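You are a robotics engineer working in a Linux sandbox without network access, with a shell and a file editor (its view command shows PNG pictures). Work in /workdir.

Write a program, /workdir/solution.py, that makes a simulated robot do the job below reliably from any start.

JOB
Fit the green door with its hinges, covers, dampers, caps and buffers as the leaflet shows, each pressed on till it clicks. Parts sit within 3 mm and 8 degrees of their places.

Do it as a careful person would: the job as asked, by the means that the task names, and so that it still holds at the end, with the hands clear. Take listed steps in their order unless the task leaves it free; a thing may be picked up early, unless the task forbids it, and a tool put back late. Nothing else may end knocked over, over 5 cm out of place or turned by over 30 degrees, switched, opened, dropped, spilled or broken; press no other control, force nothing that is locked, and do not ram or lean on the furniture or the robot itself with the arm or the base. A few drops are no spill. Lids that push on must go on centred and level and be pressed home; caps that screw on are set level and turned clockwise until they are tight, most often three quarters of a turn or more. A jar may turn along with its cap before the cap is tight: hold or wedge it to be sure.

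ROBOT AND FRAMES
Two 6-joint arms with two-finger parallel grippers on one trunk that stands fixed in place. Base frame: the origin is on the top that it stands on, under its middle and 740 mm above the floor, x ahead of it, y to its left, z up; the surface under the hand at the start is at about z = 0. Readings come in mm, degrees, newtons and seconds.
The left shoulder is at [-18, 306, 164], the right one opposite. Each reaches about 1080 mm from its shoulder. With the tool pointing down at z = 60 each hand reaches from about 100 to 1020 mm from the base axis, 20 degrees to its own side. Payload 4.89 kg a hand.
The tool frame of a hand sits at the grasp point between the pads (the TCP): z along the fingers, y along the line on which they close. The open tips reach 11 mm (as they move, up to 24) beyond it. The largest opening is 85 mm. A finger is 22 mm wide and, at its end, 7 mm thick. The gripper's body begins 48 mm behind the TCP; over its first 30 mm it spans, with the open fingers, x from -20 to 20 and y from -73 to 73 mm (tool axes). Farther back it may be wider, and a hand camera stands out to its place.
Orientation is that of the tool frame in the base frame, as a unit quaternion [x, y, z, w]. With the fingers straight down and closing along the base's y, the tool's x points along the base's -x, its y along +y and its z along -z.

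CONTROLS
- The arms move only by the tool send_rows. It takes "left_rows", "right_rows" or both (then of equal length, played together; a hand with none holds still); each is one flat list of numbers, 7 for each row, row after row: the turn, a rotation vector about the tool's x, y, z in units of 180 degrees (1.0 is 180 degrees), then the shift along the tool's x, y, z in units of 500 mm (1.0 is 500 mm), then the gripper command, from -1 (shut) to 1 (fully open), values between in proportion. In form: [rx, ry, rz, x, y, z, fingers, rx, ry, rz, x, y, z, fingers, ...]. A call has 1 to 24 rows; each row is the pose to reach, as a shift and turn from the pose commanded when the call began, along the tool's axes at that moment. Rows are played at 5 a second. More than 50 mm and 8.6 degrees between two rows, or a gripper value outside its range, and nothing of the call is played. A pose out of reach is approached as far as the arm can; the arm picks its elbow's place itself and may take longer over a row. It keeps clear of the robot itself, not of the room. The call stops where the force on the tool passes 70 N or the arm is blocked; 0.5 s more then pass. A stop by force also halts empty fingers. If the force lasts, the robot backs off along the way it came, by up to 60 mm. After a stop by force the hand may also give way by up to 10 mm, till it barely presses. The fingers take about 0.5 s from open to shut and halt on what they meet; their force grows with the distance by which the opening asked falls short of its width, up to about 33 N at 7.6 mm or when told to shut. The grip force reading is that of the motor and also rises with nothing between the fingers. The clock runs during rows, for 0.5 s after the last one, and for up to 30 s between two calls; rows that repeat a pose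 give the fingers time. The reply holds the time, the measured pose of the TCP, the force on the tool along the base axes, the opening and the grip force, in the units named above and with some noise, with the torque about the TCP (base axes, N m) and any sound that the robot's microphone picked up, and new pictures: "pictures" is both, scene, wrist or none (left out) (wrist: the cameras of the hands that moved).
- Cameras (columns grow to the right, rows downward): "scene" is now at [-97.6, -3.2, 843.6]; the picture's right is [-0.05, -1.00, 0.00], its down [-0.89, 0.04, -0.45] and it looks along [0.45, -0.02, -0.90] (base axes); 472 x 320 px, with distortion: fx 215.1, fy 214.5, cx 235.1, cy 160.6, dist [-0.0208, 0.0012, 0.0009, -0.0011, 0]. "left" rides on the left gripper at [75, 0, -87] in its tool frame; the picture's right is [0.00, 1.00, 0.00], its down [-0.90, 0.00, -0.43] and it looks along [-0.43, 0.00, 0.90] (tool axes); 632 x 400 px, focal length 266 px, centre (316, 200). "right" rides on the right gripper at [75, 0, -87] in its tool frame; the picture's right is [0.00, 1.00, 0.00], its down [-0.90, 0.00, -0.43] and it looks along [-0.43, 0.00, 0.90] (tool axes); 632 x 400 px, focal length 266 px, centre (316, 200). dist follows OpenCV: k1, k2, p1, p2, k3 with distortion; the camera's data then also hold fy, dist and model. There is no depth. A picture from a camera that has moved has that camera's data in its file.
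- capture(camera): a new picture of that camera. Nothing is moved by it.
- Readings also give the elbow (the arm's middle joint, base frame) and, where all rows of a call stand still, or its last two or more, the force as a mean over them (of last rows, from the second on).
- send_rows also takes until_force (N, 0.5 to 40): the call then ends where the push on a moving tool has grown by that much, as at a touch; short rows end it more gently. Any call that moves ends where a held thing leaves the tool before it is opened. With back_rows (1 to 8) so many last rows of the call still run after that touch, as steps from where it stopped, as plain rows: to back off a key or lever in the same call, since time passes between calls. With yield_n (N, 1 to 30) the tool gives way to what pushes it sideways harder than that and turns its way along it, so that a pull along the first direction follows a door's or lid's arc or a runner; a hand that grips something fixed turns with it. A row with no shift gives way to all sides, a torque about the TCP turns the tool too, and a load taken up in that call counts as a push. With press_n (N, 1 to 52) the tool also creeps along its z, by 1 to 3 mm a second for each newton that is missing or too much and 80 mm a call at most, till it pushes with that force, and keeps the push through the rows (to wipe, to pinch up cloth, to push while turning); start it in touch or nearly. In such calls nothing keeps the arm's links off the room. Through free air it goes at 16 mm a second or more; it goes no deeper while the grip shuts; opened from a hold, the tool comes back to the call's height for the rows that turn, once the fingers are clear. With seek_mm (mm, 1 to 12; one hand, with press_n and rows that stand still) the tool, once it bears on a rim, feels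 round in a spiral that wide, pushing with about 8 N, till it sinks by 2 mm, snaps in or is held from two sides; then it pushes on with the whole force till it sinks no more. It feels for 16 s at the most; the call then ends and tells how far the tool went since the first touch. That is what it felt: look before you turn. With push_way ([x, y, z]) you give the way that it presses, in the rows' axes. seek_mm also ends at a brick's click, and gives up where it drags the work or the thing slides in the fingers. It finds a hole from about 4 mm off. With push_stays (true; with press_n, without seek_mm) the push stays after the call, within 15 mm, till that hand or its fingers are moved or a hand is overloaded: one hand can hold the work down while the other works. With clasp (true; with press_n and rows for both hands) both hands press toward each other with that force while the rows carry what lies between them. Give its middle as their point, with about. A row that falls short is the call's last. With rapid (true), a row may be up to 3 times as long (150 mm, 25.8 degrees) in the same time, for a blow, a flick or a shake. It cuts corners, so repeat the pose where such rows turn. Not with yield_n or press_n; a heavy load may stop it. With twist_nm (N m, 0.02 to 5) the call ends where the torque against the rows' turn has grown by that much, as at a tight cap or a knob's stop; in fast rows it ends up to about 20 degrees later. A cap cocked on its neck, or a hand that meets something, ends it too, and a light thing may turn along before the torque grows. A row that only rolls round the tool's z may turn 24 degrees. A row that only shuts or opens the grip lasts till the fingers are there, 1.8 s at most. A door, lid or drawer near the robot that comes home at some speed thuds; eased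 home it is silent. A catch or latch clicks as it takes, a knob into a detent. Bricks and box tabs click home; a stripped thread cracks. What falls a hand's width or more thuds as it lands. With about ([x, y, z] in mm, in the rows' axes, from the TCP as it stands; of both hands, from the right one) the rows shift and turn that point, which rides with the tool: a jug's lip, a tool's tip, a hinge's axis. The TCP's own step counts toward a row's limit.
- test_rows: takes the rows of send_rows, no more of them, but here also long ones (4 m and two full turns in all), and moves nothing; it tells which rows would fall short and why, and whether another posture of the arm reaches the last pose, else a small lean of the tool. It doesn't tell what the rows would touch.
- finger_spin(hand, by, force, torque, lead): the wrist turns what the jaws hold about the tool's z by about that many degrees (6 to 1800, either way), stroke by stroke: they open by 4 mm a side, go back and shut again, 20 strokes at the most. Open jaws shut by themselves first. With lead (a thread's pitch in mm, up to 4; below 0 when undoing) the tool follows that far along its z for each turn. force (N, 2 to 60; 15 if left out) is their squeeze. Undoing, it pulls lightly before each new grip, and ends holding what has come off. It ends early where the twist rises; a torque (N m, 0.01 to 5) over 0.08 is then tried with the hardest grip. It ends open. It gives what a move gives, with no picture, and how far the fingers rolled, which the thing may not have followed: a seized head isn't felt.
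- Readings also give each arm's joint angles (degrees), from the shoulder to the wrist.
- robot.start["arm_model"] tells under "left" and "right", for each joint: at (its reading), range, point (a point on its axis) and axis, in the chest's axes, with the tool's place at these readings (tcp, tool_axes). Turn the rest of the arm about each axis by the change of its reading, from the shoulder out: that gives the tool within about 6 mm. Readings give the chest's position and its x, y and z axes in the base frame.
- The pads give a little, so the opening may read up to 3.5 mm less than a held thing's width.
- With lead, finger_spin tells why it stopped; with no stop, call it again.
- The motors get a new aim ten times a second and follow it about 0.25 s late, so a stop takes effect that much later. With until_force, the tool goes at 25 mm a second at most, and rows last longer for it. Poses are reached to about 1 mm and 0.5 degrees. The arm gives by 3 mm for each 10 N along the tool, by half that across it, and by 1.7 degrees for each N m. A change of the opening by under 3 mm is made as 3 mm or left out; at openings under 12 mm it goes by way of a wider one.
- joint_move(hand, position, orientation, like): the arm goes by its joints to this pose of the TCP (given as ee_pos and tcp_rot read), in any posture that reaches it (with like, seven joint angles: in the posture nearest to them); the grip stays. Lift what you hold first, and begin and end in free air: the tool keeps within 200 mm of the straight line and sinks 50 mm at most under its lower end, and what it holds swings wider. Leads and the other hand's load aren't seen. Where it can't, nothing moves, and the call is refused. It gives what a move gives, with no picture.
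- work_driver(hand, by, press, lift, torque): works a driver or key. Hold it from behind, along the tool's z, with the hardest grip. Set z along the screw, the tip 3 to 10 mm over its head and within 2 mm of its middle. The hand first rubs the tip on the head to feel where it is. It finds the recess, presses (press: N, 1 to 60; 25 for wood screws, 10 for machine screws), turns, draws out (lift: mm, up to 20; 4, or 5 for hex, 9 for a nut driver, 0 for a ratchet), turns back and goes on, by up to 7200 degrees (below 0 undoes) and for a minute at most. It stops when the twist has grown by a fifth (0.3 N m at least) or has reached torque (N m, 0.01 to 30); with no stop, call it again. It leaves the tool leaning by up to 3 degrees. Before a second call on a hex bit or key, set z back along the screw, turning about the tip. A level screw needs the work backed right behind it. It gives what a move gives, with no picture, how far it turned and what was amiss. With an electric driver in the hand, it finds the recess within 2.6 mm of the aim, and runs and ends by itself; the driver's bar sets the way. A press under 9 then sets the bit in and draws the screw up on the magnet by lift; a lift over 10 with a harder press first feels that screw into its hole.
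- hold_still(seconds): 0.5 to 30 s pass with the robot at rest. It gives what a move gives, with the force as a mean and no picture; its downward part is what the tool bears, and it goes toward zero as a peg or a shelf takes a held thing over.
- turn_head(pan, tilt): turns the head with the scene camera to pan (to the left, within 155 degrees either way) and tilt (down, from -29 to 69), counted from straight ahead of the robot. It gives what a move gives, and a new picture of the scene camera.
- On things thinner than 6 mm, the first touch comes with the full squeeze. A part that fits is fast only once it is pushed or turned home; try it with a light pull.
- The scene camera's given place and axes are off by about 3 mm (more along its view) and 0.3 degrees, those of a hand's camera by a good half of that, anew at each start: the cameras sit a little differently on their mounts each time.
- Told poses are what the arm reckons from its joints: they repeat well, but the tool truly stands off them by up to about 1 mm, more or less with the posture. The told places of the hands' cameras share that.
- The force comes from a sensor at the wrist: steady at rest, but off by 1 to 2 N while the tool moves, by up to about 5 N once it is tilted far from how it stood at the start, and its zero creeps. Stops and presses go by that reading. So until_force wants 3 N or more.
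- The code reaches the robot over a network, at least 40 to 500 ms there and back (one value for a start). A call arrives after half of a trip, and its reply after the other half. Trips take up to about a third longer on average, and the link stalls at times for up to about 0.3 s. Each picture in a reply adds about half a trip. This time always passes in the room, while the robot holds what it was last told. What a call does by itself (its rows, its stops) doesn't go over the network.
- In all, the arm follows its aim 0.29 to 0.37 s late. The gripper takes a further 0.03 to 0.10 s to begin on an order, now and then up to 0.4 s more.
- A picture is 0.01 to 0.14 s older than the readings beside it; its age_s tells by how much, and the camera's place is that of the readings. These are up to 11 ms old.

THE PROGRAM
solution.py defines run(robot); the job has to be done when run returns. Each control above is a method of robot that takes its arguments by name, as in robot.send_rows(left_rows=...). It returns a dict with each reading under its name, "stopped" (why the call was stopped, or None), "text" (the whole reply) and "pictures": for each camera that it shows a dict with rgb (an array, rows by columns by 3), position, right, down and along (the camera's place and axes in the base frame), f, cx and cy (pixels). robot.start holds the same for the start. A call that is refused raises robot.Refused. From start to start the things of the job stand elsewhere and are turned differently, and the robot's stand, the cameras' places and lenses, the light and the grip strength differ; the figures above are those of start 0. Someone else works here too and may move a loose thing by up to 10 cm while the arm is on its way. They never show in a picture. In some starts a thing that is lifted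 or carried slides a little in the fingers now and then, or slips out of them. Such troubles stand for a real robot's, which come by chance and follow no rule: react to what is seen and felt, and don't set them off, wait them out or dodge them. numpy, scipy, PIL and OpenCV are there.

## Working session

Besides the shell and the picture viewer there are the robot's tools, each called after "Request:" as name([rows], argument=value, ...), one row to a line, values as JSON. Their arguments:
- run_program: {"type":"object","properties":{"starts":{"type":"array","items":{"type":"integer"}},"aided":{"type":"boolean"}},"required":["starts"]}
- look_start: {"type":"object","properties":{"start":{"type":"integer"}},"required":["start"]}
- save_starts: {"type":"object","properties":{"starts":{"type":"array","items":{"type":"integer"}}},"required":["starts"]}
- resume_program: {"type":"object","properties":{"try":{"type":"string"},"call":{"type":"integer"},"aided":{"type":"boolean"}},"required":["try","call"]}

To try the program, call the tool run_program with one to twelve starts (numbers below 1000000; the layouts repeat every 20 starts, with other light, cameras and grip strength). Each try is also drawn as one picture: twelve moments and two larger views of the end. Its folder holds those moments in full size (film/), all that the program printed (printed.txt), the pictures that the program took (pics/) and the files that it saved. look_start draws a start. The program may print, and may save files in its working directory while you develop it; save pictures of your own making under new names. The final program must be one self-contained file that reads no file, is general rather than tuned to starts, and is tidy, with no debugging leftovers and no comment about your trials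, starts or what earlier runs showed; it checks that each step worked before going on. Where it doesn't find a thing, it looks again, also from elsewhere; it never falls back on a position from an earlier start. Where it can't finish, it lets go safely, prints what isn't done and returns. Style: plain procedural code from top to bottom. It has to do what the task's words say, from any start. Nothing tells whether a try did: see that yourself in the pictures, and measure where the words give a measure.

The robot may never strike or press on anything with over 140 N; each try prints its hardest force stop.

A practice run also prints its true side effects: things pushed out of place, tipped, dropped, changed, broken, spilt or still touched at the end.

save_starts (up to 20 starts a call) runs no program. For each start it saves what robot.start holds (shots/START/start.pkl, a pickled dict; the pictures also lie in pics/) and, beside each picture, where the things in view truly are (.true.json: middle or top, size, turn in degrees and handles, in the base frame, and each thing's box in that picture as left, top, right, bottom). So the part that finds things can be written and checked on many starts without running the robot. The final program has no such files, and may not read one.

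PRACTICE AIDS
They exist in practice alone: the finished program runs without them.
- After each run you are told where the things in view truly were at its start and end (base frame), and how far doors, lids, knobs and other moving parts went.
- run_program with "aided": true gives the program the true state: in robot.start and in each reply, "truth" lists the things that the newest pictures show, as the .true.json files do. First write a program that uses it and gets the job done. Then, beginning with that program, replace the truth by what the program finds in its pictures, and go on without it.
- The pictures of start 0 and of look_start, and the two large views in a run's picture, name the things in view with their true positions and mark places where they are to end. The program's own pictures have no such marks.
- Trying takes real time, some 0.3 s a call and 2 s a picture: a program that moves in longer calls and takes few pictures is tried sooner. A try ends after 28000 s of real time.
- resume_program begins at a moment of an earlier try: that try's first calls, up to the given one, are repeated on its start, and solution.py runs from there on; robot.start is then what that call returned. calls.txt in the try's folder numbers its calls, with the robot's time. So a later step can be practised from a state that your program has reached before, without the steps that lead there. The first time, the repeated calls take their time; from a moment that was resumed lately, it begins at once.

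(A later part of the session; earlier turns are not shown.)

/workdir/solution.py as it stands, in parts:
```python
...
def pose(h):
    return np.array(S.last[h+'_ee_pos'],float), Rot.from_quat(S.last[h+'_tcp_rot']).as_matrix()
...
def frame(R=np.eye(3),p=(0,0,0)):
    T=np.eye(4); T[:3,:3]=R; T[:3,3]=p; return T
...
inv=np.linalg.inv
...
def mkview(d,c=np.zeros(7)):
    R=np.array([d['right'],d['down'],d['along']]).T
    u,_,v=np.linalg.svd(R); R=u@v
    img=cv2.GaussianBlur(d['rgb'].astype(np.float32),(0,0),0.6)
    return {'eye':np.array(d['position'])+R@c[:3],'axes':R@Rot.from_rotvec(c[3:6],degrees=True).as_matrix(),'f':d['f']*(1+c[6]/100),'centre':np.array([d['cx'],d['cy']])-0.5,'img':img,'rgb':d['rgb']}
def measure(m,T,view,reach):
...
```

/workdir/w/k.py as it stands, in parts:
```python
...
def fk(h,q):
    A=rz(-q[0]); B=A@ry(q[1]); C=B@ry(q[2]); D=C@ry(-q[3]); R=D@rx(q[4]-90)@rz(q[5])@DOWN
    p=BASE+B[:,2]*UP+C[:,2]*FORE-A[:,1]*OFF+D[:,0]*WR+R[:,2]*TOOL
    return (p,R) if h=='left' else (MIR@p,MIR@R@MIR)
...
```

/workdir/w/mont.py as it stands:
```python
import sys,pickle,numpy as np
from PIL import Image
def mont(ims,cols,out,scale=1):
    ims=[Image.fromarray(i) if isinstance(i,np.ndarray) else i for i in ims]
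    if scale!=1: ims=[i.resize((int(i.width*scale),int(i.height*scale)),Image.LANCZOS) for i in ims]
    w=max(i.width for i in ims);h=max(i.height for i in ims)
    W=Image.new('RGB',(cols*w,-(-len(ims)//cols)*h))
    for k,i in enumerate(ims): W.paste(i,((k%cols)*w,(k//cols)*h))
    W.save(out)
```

View /workdir/w/a.png

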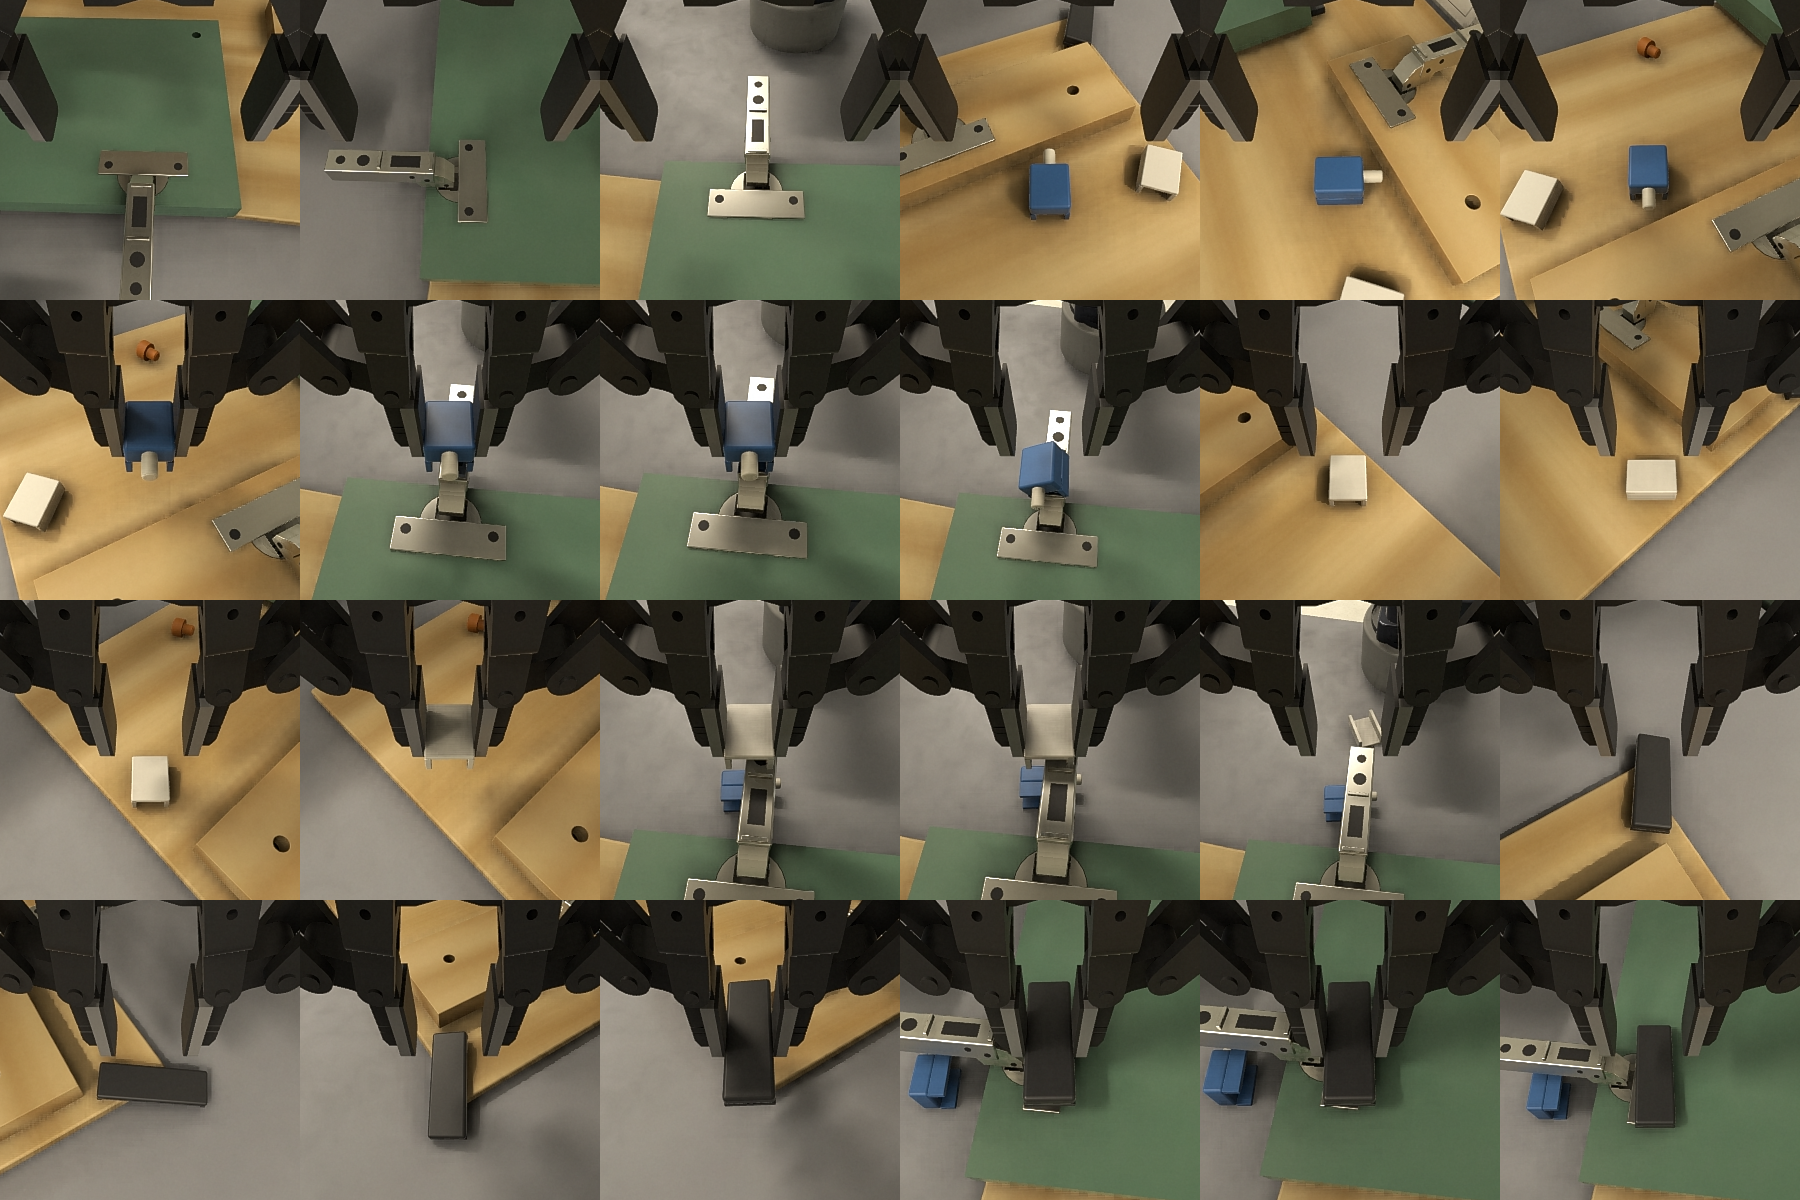

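```bash
cd /workdir
mkdir -p src; cat > src/a_geom.py <<'E'
"""Fit a cupboard door with its hinges, covers, dampers, caps and buffers.

Lengths are in mm, angles in degrees, forces in newtons. A pose is a 4 x 4 matrix. A box is a
4 x 4 matrix that maps the cube from -1 to 1 onto it.
"""
import itertools
import math
from types import SimpleNamespace

import cv2
import numpy as np
from numpy.linalg import inv, norm
from scipy.optimize import linprog
from scipy.spatial import ConvexHull
from scipy.spatial.transform import Rotation

X, Y, Z = 0, 1, 2
HANDS = ("left", "right")
OTHER = {"left": "right", "right": "left"}
W = SimpleNamespace()       # all that is known of the robot and the scene


class Setback(Exception):
    """A step did not work out; it may be tried again."""


# ---------------------------------------------------------------- geometry

def turn(axis, degrees):
    a = np.radians(degrees)
    i, j = (axis + 1) % 3, (axis + 2) % 3
    T = np.zeros(np.shape(a) + (4, 4))
    T[..., axis, axis] = T[..., 3, 3] = 1
    T[..., i, i] = T[..., j, j] = np.cos(a)
    T[..., j, i] = np.sin(a)
    T[..., i, j] = -np.sin(a)
    return T


def shift(x, y, z):
    T = np.eye(4)
    T[:3, 3] = x, y, z
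    return T


def spin(vector):
    T = np.eye(4)
    T[:3, :3] = Rotation.from_rotvec(vector, degrees=True).as_matrix()
    return T


def rotation_vector(T):
    return Rotation.from_matrix(T[..., :3, :3]).as_rotvec(degrees=True)


def put(T, points):
    return np.asarray(points, float) @ T[:3, :3].T + T[:3, 3]


def unit(v):
    return v / (norm(v, axis=-1, keepdims=True) + 1e-12)


def angle(a, b):
    return math.degrees(math.acos(np.clip(unit(np.asarray(a, float)) @ unit(np.asarray(b, float)), -1, 1)))


def heading(T):
    return math.degrees(math.atan2(T[1, 0], T[0, 0]))


def apart(A, B):
    """Distance and angle between two poses."""
    return norm(A[:3, 3] - B[:3, 3]), norm(rotation_vector(inv(A) @ B))


def box(x0, x1, y0, y1, z0, z1):
    return shift((x0 + x1) / 2, (y0 + y1) / 2, (z0 + z1) / 2) @ np.diag(
        [abs(x1 - x0) / 2, abs(y1 - y0) / 2, abs(z1 - z0) / 2, 1])


CUBE = np.array(list(itertools.product((-1.0, 1.0), repeat=3)))
NO_BOXES = np.zeros((0, 4, 4))
DOWN = np.diag([-1.0, 1, -1, 1])        # the tool with its fingers straight down
UP = np.array([0.0, 0, 1])


def corners(boxes):
    return CUBE @ boxes[..., :3, :3].swapaxes(-1, -2) + boxes[..., None, :3, 3]


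def point_gaps(points, boxes):
    """Distance of each point from each box, negative inside."""
    half = norm(boxes[:, :3, :3], axis=1)
    axes = (boxes[:, :3, :3] / half[:, None]).transpose(1, 0, 2)
    local = (points @ axes.reshape(3, -1)).reshape(points.shape[:-1] + half.shape)
    out = np.abs(local - np.einsum("mi,imj->mj", boxes[:, :3, 3], axes)) - half
    over = np.maximum(out, 0)
    return np.sqrt(np.einsum("...i,...i", over, over)) + np.minimum(out.max(-1), 0)


def box_gap(A, B, far=25.0):
    """The least gap between two sets of boxes (by separating axes), up to `far`."""
    if not len(A) or not len(B):
        return far
    radius = norm(A[:, :3, :3], axis=(1, 2))
    i, j = np.nonzero(point_gaps(A[:, :3, 3], B) < radius[:, None] + far)
    if not len(i):
        return far
    a, b = A[i, :3, :3], B[j, :3, :3]
    ea, eb = a.swapaxes(1, 2), b.swapaxes(1, 2)
    axes = unit(np.concatenate([ea, eb, np.cross(ea[:, :, None], eb[:, None]).reshape(-1, 9, 3)], 1))
    gap = (np.abs(axes @ (A[i, :3, 3:] - B[j, :3, 3:]))[..., 0]
           - np.abs(axes @ a).sum(2) - np.abs(axes @ b).sum(2))
    return min(far, np.where(norm(axes, axis=2) > 0.99, gap, -np.inf).max(1).min())


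def behind_boxes(points, eye, boxes):
    """Which of the points are hidden from the eye by one of the boxes."""
    if not len(boxes) or not len(points):
        return np.zeros(len(points), bool)
    middle = points.mean(0)
    line = eye + np.linspace(0, 1, 12)[:, None] * (middle - eye)
    slack = norm(points - middle, axis=1).max() + norm(middle - eye) / 20
    back = inv(boxes[point_gaps(line, boxes).min(0) < slack])
    start = (back[:, :3, :3] @ eye + back[:, :3, 3])[:, None]
    way = (points - eye) @ back[:, :3, :3].swapaxes(1, 2) + 1e-12
    a, b = (-1 - start) / way, (1 - start) / way
    return (np.maximum(np.minimum(a, b).max(2), 0) < np.minimum(np.maximum(a, b).min(2), 1)).any(0)


E
cat > src/b_models.py <<'E'
# ---------------------------------------------------------------- shapes of the things

def solid(points, rounding=0.0):
    points = np.array(points, float)
    hull = ConvexHull(points)
    low, high = points.min(0), points.max(0)
    return SimpleNamespace(points=points, hull=hull, rounding=rounding,
                           planes=np.unique(hull.equations.round(5) + 0.0, axis=0),
                           box=box(low[X], high[X], low[Y], high[Y], low[Z], high[Z]))


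def block(x0, x1, y0, y1, z0, z1, rounding=0.0):
    return solid(itertools.product((x0, x1), (y0, y1), (z0, z1)), rounding)


def circle(radius, count):
    a = np.arange(count) * 2 * np.pi / count
    return radius * np.c_[np.cos(a), np.sin(a)]


def peg(x, y, z0, z1, r0, r1, count=20, rounding=0.0):
    return solid([(x + a, y + b, z) for z, r in ((z0, r0), (z1, r1)) for a, b in circle(r, count)], rounding)


def prism(outline, half_width):
    return solid([(x, y, z) for x, z in outline for y in (-half_width, half_width)])


def disc(x, y, z, radius, count=12):
    """Outline of a round mark, as a polygon whose sides have their middles on the circle."""
    return np.c_[circle(radius / math.cos(math.pi / count), count) + (x, y), np.full(count, z)]


def within(solids, points):
    inside = np.zeros(len(points), bool)
    for s in solids:
        inside |= (points @ s.planes[:, :3].T + s.planes[:, 3]).max(1) < 0
    return inside


SHARP, SMOOTH, SPOT, RIM = 0, 1, 2, 3


def make_model(solids, spots=(), rims=(), step=1.5):
    """A shape with points along all edges that a camera may see; spots are dark, rims of any shade."""
    rows = []

    def along(a, b):
        count = max(1, round(norm(b - a) / step))
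        return a + np.outer((np.arange(count) + 0.5) / count, b - a)

    for s in solids:
        for i, triangle in enumerate(s.hull.simplices):
            for k, j in enumerate(s.hull.neighbors[i]):
                n1, n2 = s.hull.equations[i, :3], s.hull.equations[j, :3]
                if j < i or n1 @ n2 > 0.9999:
                    continue
                a, b = s.points[np.delete(triangle, k)]
                points = along(a, b)
                for p, q in ((n1, n2), (n2, n1)):
                    points = points[~within(solids, points + 0.2 * unit(p - q * (p @ q)) - 0.02 * q)]
                style = (SHARP, s.rounding) if n1 @ n2 < 0.8 else (SMOOTH, 0)
                rows += [np.r_[p, unit(b - a), n1, n2, style] for p in points]
    for outlines, style in ((spots, SPOT), (rims, RIM)):
        for outline in outlines:
            for a, b in zip(outline, np.roll(outline, -1, 0)):
                rows += [np.r_[p, unit(b - a), UP, UP, style, 0] for p in along(a, b)]
    rows = np.array(rows)
    points = np.concatenate([s.points for s in solids])
    middle = (points.min(0) + points.max(0)) / 2
    return SimpleNamespace(solids=solids, boxes=np.array([s.box for s in solids]), points=points, middle=middle,
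                           radius=norm(points - middle, axis=1).max(), at=rows[:, :3], along=rows[:, 3:6],
                           n1=rows[:, 6:9], n2=rows[:, 9:12], style=rows[:, 12], rounding=rows[:, 13:])


# The door and the board have their long sides along x. The door's origin is on its top, the board's on the
# table. A hinge's origin is the middle of its cup, level with the door's top; its arm runs along x.
DOOR_THICKNESS, BOARD_TOP, STRIP_TOP, JIG_TOP = 19.0, 9.0, 15.0, 25.0
CUPS = [shift(x, 72.5, 0) @ turn(Z, 90) for x in (-115, 115)]
BUFFER_HOLES = [shift(x, -73, 0) for x in (-158, 158)]
JIG_BORES = [shift(x, 54.6, JIG_TOP) @ turn(Z, 90) for x in (-258, 258)]
HINGE_DOTS = [(-6, -24, 2, 2.85), (-6, 24, 2, 2.85), (60, 0, 22, 3.95), (74, 0, 22, 2.9)]
HINGE_SLOT = np.array([(25, -4, 22), (43, -4, 22), (43, 4, 22), (25, 4, 22.0)])

MODELS = {
    "door": make_model(
        [block(-180, 180, -95, 95, -DOOR_THICKNESS, 0)],
        [disc(*put(cup, (-6, y, 0)), 4) for cup in CUPS for y in (-24, 24)]
        + [disc(*hole[:3, 3], 4) for hole in BUFFER_HOLES],
        [disc(*cup[:3, 3], 17.6, 32) for cup in CUPS], step=6),
    "board": make_model(
        [block(-400, 400, -150, 150, 0, BOARD_TOP)]
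        + [block(s * 100, s * 130, -120, 50, BOARD_TOP, STRIP_TOP) for s in (-1, 1)]
        + [block(s * 225, s * 385, 25, 95, BOARD_TOP, JIG_TOP) for s in (-1, 1)],
        [disc(*put(bore, (-6, y, 0)), 4) for bore in JIG_BORES for y in (-24, 24)],
        [disc(*bore[:3, 3], 17.8, 24) for bore in JIG_BORES], step=8),
    "hinge": make_model(
        [block(-18, 1, -31, 31, 0, 2), block(17, 83, -8, 8, 8, 22, 0.7), peg(0, 0, -11, 0, 17.2, 17.2, 24),
         peg(-6, -24, -9, 0, 3.8, 3.8, 12), peg(-6, 24, -9, 0, 3.8, 3.8, 12),
         prism([(4.5, 1), (4.5, 7), (7, 12.5), (11, 17), (17, 19.5), (17, 1)], 7.2),
         prism([(17, 1), (26, 1), (29.5, 8), (17, 8)], 7.2)],
        [disc(*dot) for dot in HINGE_DOTS] + [HINGE_SLOT], step=2),
    "cover": make_model(
        [block(-11.5, 11.5, -34.5, 34.5, -2, 4, 1.0),
         block(-11.5, 11.5, -34.5, -31.5, -4, -2), block(-11.5, 11.5, 31.5, 34.5, -4, -2)]),
    "damper": make_model(
        [block(-14, 14, -11.5, 11.5, -1.5, 10.5, 1.2),
         block(-14, 14, -11.5, -8.5, -10.5, -1.5), block(-14, 14, 8.5, 11.5, -10.5, -1.5),
         solid([(x, a, 4.5 + b) for x in (-25, -14) for a, b in circle(3.5, 16)])]),
    "cap": make_model(
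        [block(-15, 15, -11.2, 11.2, 3, 6, 0.5), block(-15, 15, -11.2, -8.4, -6, 3), block(-15, 15, 8.4, 11.2, -6, 3)]),
    "buffer": make_model([peg(0, 0, 0, 9, 7, 6.5), peg(0, 0, -9, 0, 3.8, 3.8)]),
}

# What stands round the board, in the board's axes.
LEAFLET = shift(0, 165, 0) @ turn(X, -28.7) @ box(-212, 212, 0, 10, 0, 305)
SURROUNDINGS = np.array([
    box(-700, 1500, -450, 400, -100, 0),        # table
    LEAFLET, box(-212, 212, 260, 400, 0, 170),  # leaflet and its stand
    box(-700, 1500, 365, 600, 0, 1200),         # wall behind
    box(-800, -590, -1200, 400, 0, 1200),       # wall to the left
    box(-700, 1500, 105, 400, 620, 1200), box(-700, 1500, 240, 400, 480, 620),      # shelf and its brackets
    box(545, 1500, -340, 400, 0, 60), box(680, 1500, -340, 400, 0, 170),            # the next bench
    box(620, 1500, 85, 400, 0, 130), box(620, 1500, 150, 400, 0, 275),              # and its leaflet
])
HEAD_POST = np.array([box(-50, 50, -50, 50, 0, 70), box(-110, 80, -30, 30, 65, 110),
                      shift(-2, 0, 100) @ turn(Y, -9) @ box(-26, 26, -26, 26, 0, 700),
                      box(-220, -40, -90, 90, 740, 950)])


def fixed_boxes():
    return np.concatenate([W.board @ SURROUNDINGS, HEAD_POST, W.board @ MODELS["board"].boxes])


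def scene_boxes(without=()):
    """Boxes round all that stands on or by the table, but for the parts named."""
    boxes = [fixed_boxes()]
    if W.door is not None:
        boxes.append(W.door @ MODELS["door"].boxes)
    for part in W.parts:
        if part.pose is not None and not any(part is p for p in without):
            boxes.append(part.pose @ MODELS[part.kind].boxes)
    return np.concatenate(boxes)


E
cat > src/c_arm.py <<'E'
# ---------------------------------------------------------------- the arms

# The left arm; the right one is its mirror image.
SHOULDER = np.array([60.0, 420, 164])
UPPER_ARM, FOREARM, SIDE_STEP, WRIST, TOOL = 425.0, 392.0, 134.0, 100.0, 242.0
JOINT_LOW = np.array([-100.0, -75, 12, -20, 22, -171])
JOINT_HIGH = np.array([150.0, 105, 160, 265, 158, 171])
MIRROR = np.diag([1.0, -1, 1, 1])
CAMERA = shift(75, 0, -86.7) @ turn(Y, -25.5) @ turn(Z, 90)
FULL_OPEN = 85.0

# Balls round each link: their middles in the link's frame, and their radii.
LINK_BALLS = [
    [(0, 0, -150, 78), (0, 0, -100, 62), (0, 0, -50, 61), (0, 0, 5, 61)] + [(0, -s, 0, 61) for s in (50, 100, 155)],
    [(0, -138, z, 52) for z in range(50, 400, 45)] + [(0, -s, UPPER_ARM, 58) for s in (7, 55, 105, 150)],
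    [(0, -7, z, 42) for z in range(70, 380, 38)] + [(0, -s, FOREARM, 43) for s in (-15, 20, 60, 100)],
    [(x, 0, 0, 43) for x in (-12, 25, 65, 105)],
    [(0, 0, z, 42) for z in (-262, -225, -195, -165, -140, -118)],
]
RADII = np.array([ball[3] for link in LINK_BALLS for ball in link], float)
LINK_OF = np.array([i for i, link in enumerate(LINK_BALLS) for _ in link])


def tip_reach(opening):
    """How far the fingertips stand beyond the tool's origin."""
    return math.sqrt(57.15 ** 2 - (opening / 2 - 5.35) ** 2) - 32.7


def gripper_boxes(opening):
    half, tip = opening / 2, tip_reach(opening)

    def link(y0, z0, y1, z1, thickness, width):
        length = math.hypot(y1 - y0, z1 - z0)
        return shift(0, y0, z0) @ turn(X, math.degrees(math.atan2(y0 - y1, z1 - z0))) @ box(
            -width / 2, width / 2, -thickness / 2, thickness / 2, -5, length + 5)

    elbow = np.interp(opening, (0, 23, 50, 85), (54, 58, 61, 63)), np.interp(opening, (0, 85), (-62, -85))
    finger = np.array([
        box(-11, 11, half, half + 6.5, tip - 38, tip), box(-10.5, 10.5, half + 6.5, half + 13, tip - 38, tip - 6),
        box(-14, 14, half + 1, half + 31, tip - 52, tip - 38),
        link(half + 25, tip - 47, *elbow, 14, 26), link(half + 7.5, tip - 48, 13, -80, 12, 39)])
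    body = [box(-16, 16, -42, 42, -102, -47), box(-36, 36, -36, 36, -156, -102), box(-57, -30, -18, 18, -119, -81),
            box(61, 96, -16, 16, -114, -82), box(36, 66, -8, 8, -126, -102)]
    return np.concatenate([finger, turn(Z, 180) @ finger, body])


def hand_balls(opening, load=None):
    """Balls round the gripper and the part that it carries, in the tool's frame."""
    half, tip = opening / 2, tip_reach(opening)
    balls = [(0, 0, -75, 36), (78, 0, -98, 26), (48, 0, -114, 16), (-43, 0, -100, 28)]
    for side in (-1, 1):
        balls += [(0, side * 48, -70, 27), (0, side * (half + 17), tip - 48, 24),
                  (0, side * (half + 6), tip - 24, 15), (0, side * (half + 4), tip - 7, 14)]
    if load is not None:
        m = MODELS[load.kind]
        cells = np.floor((m.at - m.middle) / 24 + 0.5)
        for cell in np.unique(cells, axis=0):
            points = m.at[(cells == cell).all(1)]
            middle = (points.min(0) + points.max(0)) / 2
            balls.append((*put(load.in_hand, middle), norm(points - middle, axis=1).max()))
    return np.array(balls)


def link_frames(hand, q):
    q = np.asarray(q, float)
    base = shift(*SHOULDER) @ turn(Z, -q[..., 0])
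    upper = base @ turn(Y, q[..., 1])
    fore = upper @ shift(0, 0, UPPER_ARM) @ turn(Y, q[..., 2])
    wrist = fore @ shift(0, -SIDE_STEP, FOREARM) @ turn(Y, -q[..., 3])
    tool = wrist @ shift(WRIST, 0, 0) @ turn(X, q[..., 4] - 90) @ turn(Z, q[..., 5]) @ DOWN @ shift(0, 0, TOOL)
    frames = [base, upper, fore, wrist, tool]
    return frames if hand == "left" else [MIRROR @ f for f in frames[:4]] + [MIRROR @ tool @ MIRROR]


def solve_arm(hand, T, limits=True):
    """The joint angles for a tool pose, or None."""
    if hand == "right":
        T = MIRROR @ T @ MIRROR
    wrist = T[:3, 3] - TOOL * T[:3, Z] - SHOULDER
    out = math.hypot(wrist[X], wrist[Y])
    if out < SIDE_STEP + (30 if limits else 0):
        return None
    swing = -math.degrees(math.atan2(wrist[Y], wrist[X]) + math.asin(SIDE_STEP / out))
    M = turn(Z, swing) @ T @ DOWN
    pitch = math.atan2(M[0, 2], M[2, 2])
    x = math.sqrt(out ** 2 - SIDE_STEP ** 2) - WRIST * math.cos(pitch)
    z = wrist[Z] + WRIST * math.sin(pitch)
    c = (x * x + z * z - UPPER_ARM ** 2 - FOREARM ** 2) / (2 * UPPER_ARM * FOREARM)
    if abs(c) > 1:
        return None
    elbow = math.acos(c)
    lift = math.atan2(x, z) - math.atan2(FOREARM * math.sin(elbow), UPPER_ARM + FOREARM * c)
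    q = np.r_[swing, np.degrees([lift, elbow, lift + elbow - pitch, math.acos(np.clip(M[1, 2], -1, 1)),
                                 math.atan2(M[1, 0], M[1, 1])])]
    if q[0] < JOINT_LOW[0] - 30:
        q[0] += 360
    return q if not limits or ((q > JOINT_LOW) & (q < JOINT_HIGH)).all() else None


def arm_balls(hand, q, extra):
    """Middles and radii of the balls round an arm and its hand, for one or many postures."""
    frames = link_frames(hand, q)
    local = [np.array(link, float) for link in LINK_BALLS] + [extra]
    middles = [b[:, :3] @ f[..., :3, :3].swapaxes(-1, -2) + f[..., None, :3, 3]
               for b, f in zip(local, frames + frames[-1:])]
    return np.concatenate(middles, -2), np.r_[RADII, extra[:, 3]]


def ball_gap(a, ra, b, rb):
    squares = (a * a).sum(-1)[..., None] + (b * b).sum(-1)[..., None, :] - 2 * a @ b.swapaxes(-1, -2)
    return (np.sqrt(np.maximum(squares, 0)) - ra[:, None] - rb).min((-1, -2))


def arm_gap(hand, q, extra, boxes, other=None, hand_too=True):
    """The least gap of an arm from the boxes, from itself and from the other arm's balls."""
    middles, radii = arm_balls(hand, q, extra)
    link = np.r_[LINK_OF, np.full(len(extra), 5)]
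    moving = (link > 0) & ((link < 5) | hand_too)
    gap = (point_gaps(middles[..., moving, :], boxes).min(-1) - radii[moving]).min(-1)
    for near, far in ((link <= 1, link >= 3), (link == 2, link == 5)):
        gap = np.minimum(gap, ball_gap(middles[..., near, :], radii[near], middles[..., far, :], radii[far]))
    if other is not None:
        gap = np.minimum(gap, ball_gap(middles, radii, *other) - 8)
    return gap


def tool_pose(hand):
    T = shift(*W.reading[hand + "_ee_pos"])
    T[:3, :3] = Rotation.from_quat(W.reading[hand + "_tcp_rot"]).as_matrix()
    return T


def posture(hand):
    q = solve_arm(hand, tool_pose(hand), limits=False)
    read = np.delete(W.reading[hand + "_joint angles"], 2)
    return read if q is None or np.abs(q - read).max() > 5 else q


def opening(hand):
    return W.reading[hand + "_opening"]


def standing_balls(hand):
    return arm_balls(hand, posture(hand), hand_balls(opening(hand), W.load[hand]))


def base_balls(hand):
    """The part of an arm that stays where it is, however the arm moves."""
    middles, radii = arm_balls(hand, np.zeros(6), hand_balls(0))
    return middles[:4], radii[:4]


# ---------------------------------------------------------------- moving

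def note(reading):
    W.reading = {**W.reading, "heard": None, **reading}
    W.snaps += str(reading.get("heard")).count("snap") + str(reading.get("heard")).count("click")
    return W.reading


def play(hand, poses, **options):
    """Send the poses as rows. Tells why the hand was stopped, if it was."""
    poses = list(poses)
    while poses:
        back, rows = inv(tool_pose(hand)), []
        while poses and len(rows) < 24 * 7:
            step = back @ poses[0]
            vector = rotation_vector(step)
            if rows and norm(vector) > 150:
                break
            rows += [*vector / 180, *step[:3, 3] / 500, W.grip[hand] / FULL_OPEN * 2 - 1]
            poses.pop(0)
        stopped = note(W.robot.send_rows(**{hand + "_rows": [float(v) for v in rows]}, **options))["stopped"]
        if stopped:
            return stopped
    return None


def line(start, goal, step=30.0):
    distance, degrees = apart(start, goal)
    count = max(1, math.ceil(distance / step), math.ceil(degrees / 7))
    vector, way = rotation_vector(inv(start) @ goal), goal[:3, 3] - start[:3, 3]
    return [shift(*way * k / count) @ start @ spin(vector * k / count) for k in range(1, count + 1)]


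def slide(hand, goal, step=30.0, rest=0, **options):
    """Move the tool in a straight line."""
    return play(hand, line(tool_pose(hand), goal, step) + [goal] * rest, **options)


def settle(hand, goal, tolerance=0.3):
    """Take out what is left of the error at a pose."""
    for _ in range(3):
        distance, degrees = apart(tool_pose(hand), goal)
        if distance < tolerance and degrees < 0.4:
            return
        slide(hand, goal, rest=1)


def set_fingers(hand, width, rows=2):
    W.grip[hand] = min(max(width, 0.0), FULL_OPEN)
    play(hand, [tool_pose(hand)] * rows)


def between(a, b, step=3.0):
    count = max(1, math.ceil(np.abs((b - a) * (1.5, 1.5, 1.3, 1, 1, 0.5)).max() / step))
    return a + np.outer(np.arange(1, count + 1) / count, b - a)


def find_path(hand, start, goal, extra, boxes, other):
    """Postures with free straight ways between them: direct, over the top, or by two random trees."""
    ends = arm_gap(hand, np.array([start, goal]), extra, boxes, other)
    end_tips = link_frames(hand, np.array([start, goal]))[-1][:, :3, 3]

    def free(a, b):
        q = between(a, b)
        from_ends = norm(link_frames(hand, q)[-1][:, None, :3, 3] - end_tips, axis=2)
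        wanted = np.minimum(14, (ends - 2 + 0.12 * from_ends).min(1))
        return (arm_gap(hand, q, extra, boxes, other) > wanted).all()

    def shortened(path):
        short = [path[0]]
        while len(path) > 1:
            k = next((k for k in range(len(path) - 1, 1, -1) if free(path[0], path[k])), 1)
            short.append(path[k])
            path = path[k:]
        return short

    for rise in (0, 30, 70, 130, 200):
        high = [solve_arm(hand, shift(0, 0, rise) @ link_frames(hand, q)[-1]) for q in (start, goal)]
        path = [start, *(q for q in high if rise and q is not None), goal]
        if all(free(a, b) for a, b in zip(path, path[1:])):
            return shortened(path)
    low = np.maximum(np.minimum(start, goal) - (50, 45, 45, 60, 45, 40), JOINT_LOW)
    high = np.minimum(np.maximum(start, goal) + (50, 20, 40, 60, 45, 40), JOINT_HIGH)
    trees = [[[start]], [[goal]]]
    for k in range(1500):
        aim = W.random.uniform(low, high)
        for tree in trees[k % 2], trees[1 - k % 2]:
            branch = min(tree, key=lambda b: norm(b[-1] - aim))
            if tree is trees[k % 2]:
                aim = branch[-1] + (aim - branch[-1]) * min(1, W.random.uniform(8, 45) / norm(aim - branch[-1]))
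            if not free(branch[-1], aim):
                break
            tree.append(branch + [aim])
        else:
            return shortened(trees[0][-1] + trees[1][-1][-2::-1])
    return None


def travel(hand, goal, width=None):
    """Bring an arm to a posture through free air; the other arm makes way unless it holds the door."""
    width = W.grip[hand] if width is None else width
    extra = hand_balls(opening(hand), W.load[hand])
    if W.load[hand] is None:
        extra = np.concatenate([extra, hand_balls(width)[4:]])
    boxes = scene_boxes()
    make_way(OTHER[hand], arm_balls(hand, goal, extra))
    path = find_path(hand, posture(hand), goal, extra, boxes, standing_balls(OTHER[hand]))
    if path is None and W.holder is None:
        alone = find_path(hand, posture(hand), goal, extra, boxes, base_balls(OTHER[hand]))
        if alone is not None:
            way = np.concatenate([between(a, b, 12) for a, b in zip(alone, alone[1:])])
            middles, radii = arm_balls(hand, way, extra)
            make_way(OTHER[hand], (middles.reshape(-1, 3), np.tile(radii, len(way))))
            path = find_path(hand, posture(hand), goal, extra, boxes, standing_balls(OTHER[hand]))
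    if path is None:
        raise Setback(f"the {hand} arm finds no free way")
    W.grip[hand] = width
    follow(hand, path)


def follow(hand, path):
    poses = []
    for a, b in zip(path, path[1:]):
        for step in (8, 6, 4.5, 3.5, 2.5, 1.5, 0.8):
            piece = link_frames(hand, np.vstack([a, between(a, b, step)]))[-1]
            moves = inv(piece[:-1]) @ piece[1:]
            if norm(moves[:, :3, 3], axis=1).max() < 45 and norm(rotation_vector(moves), axis=1).max() < 8:
                break
        poses += list(piece[1:])
    stopped = play(hand, poses)
    if stopped or apart(tool_pose(hand), poses[-1])[0] > 12:
        raise Setback(f"the {hand} arm did not get where it was sent: {stopped}")


RESTS = [np.array([swing, lift, elbow, lift + elbow, 90, 0.0])
         for swing in (-25, -10, 10, 35, 60, 100, 135) for lift, elbow in ((-5, 110), (-25, 120), (-40, 135))]


def make_way(hand, balls, room=30):
    """Put an idle arm to rest where it is clear of these balls."""
    if hand == W.holder or ball_gap(*standing_balls(hand), *balls) > room - 8:
        return
    start, boxes, other = posture(hand), scene_boxes(), standing_balls(OTHER[hand])
    extra = hand_balls(opening(hand), W.load[hand])
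    rests = np.array([np.r_[rest[:5], start[5]] for rest in RESTS]).clip(JOINT_LOW, JOINT_HIGH)
    gaps = ball_gap(*arm_balls(hand, rests, extra), *balls)
    costs = np.abs(rests - start).max(1) + 20 * np.maximum(room - gaps, 0) + 0.4 * np.maximum(150 - gaps, 0)
    usable = (arm_gap(hand, rests, extra, boxes, other) > 14) & (gaps > ball_gap(*standing_balls(hand), *balls) + 3)
    for rest in rests[usable][np.argsort(costs[usable])][:4]:
        path = find_path(hand, start, rest, extra, boxes, other)
        if path is not None:
            return follow(hand, path)


E
cat > w/t1.py <<'E'
import sys,pickle,time
exec(''.join(open(f'/workdir/src/{f}.py').read() for f in ('a_geom','b_models','c_arm')))
import k
for h in HANDS:
    q=np.array([20,10,100,110,90,0])+np.random.randn(6)*15
    T=link_frames(h,q)[-1]; p,R=k.fk(h,q); print(np.abs(T[:3,3]-p).max(),np.abs(T[:3,:3]-R).max(),np.abs(solve_arm(h,T)-q).max())
print(CAMERA.round(3),[round(tip_reach(w),1) for w in (0,23,50,85)])
from mont import *
s=pickle.load(open('/workdir/runs/007_start5/shots.pkl','rb'))+pickle.load(open('/workdir/runs/006_start5/shots.pkl','rb'))
ims=[]
for d in (s[0],s[6],s[-1],s[24],s[26],s[28]):
    C=np.eye(4); C[:3,:3]=np.array([d['right'],d['down'],d['along']]).T; C[:3,3]=d['position']
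    im=(255*(d['rgb']/255.)**0.5).astype(np.uint8)
    def pr(P):
        Q=put(inv(C),P); Q[:,2]=Q[:,2].clip(3); return (Q[:,:2]/Q[:,2:]*266.5+[315.5,199.5]),Q[:,2]
    B=(C@inv(CAMERA)@gripper_boxes(d['opening']))[:11]
    if d['name'].startswith('grip'):
        w={'grip85':85,'grip23':23,'gripside':23}[d['name']]
        T=shift(330,-20,70)@turn(Z,0 if 'side' in d['name'] else 90)@DOWN; B=T@gripper_boxes(w)
        mm,rr=arm_balls('left',solve_arm('left',T),hand_balls(w)); uv,z=pr(mm)
        for u,zz,r in zip(uv,z,rr): cv2.circle(im,tuple(np.round(u).astype(int)),int(r*266/zz),(255,255,0),1)
        B=np.concatenate([B,HEAD_POST[:3],[shift(365,90,0)@turn(Z,-90)@LEAFLET]])
    for b in corners(B):
        cv2.polylines(im,[cv2.convexHull(np.round(pr(b)[0]).astype(np.int32))],True,(255,0,0),1)
    ims.append(im)
mont(ims,3,'/workdir/w/a.png')
E
cd w; python3 t1.py
```

```text
Traceback (most recent call last):
  File "/workdir/w/t1.py", line 2, in <module>
    exec(''.join(open(f'/workdir/src/{f}.py').read() for f in ('a_geom','b_models','c_arm')))
    ~~~~^^^^^^^^^^^^^^^^^^^^^^^^^^^^^^^^^^^^^^^^^^^^^^^^^^^^^^^^^^^^^^^^^^^^^^^^^^^^^^^^^^^^^
  File "<string>", line 218, in <module>
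  File "<string>", line 144, in block
  File "<string>", line 135, in solid
TypeError: float() argument must be a string or a real number, not 'itertools.product'
```

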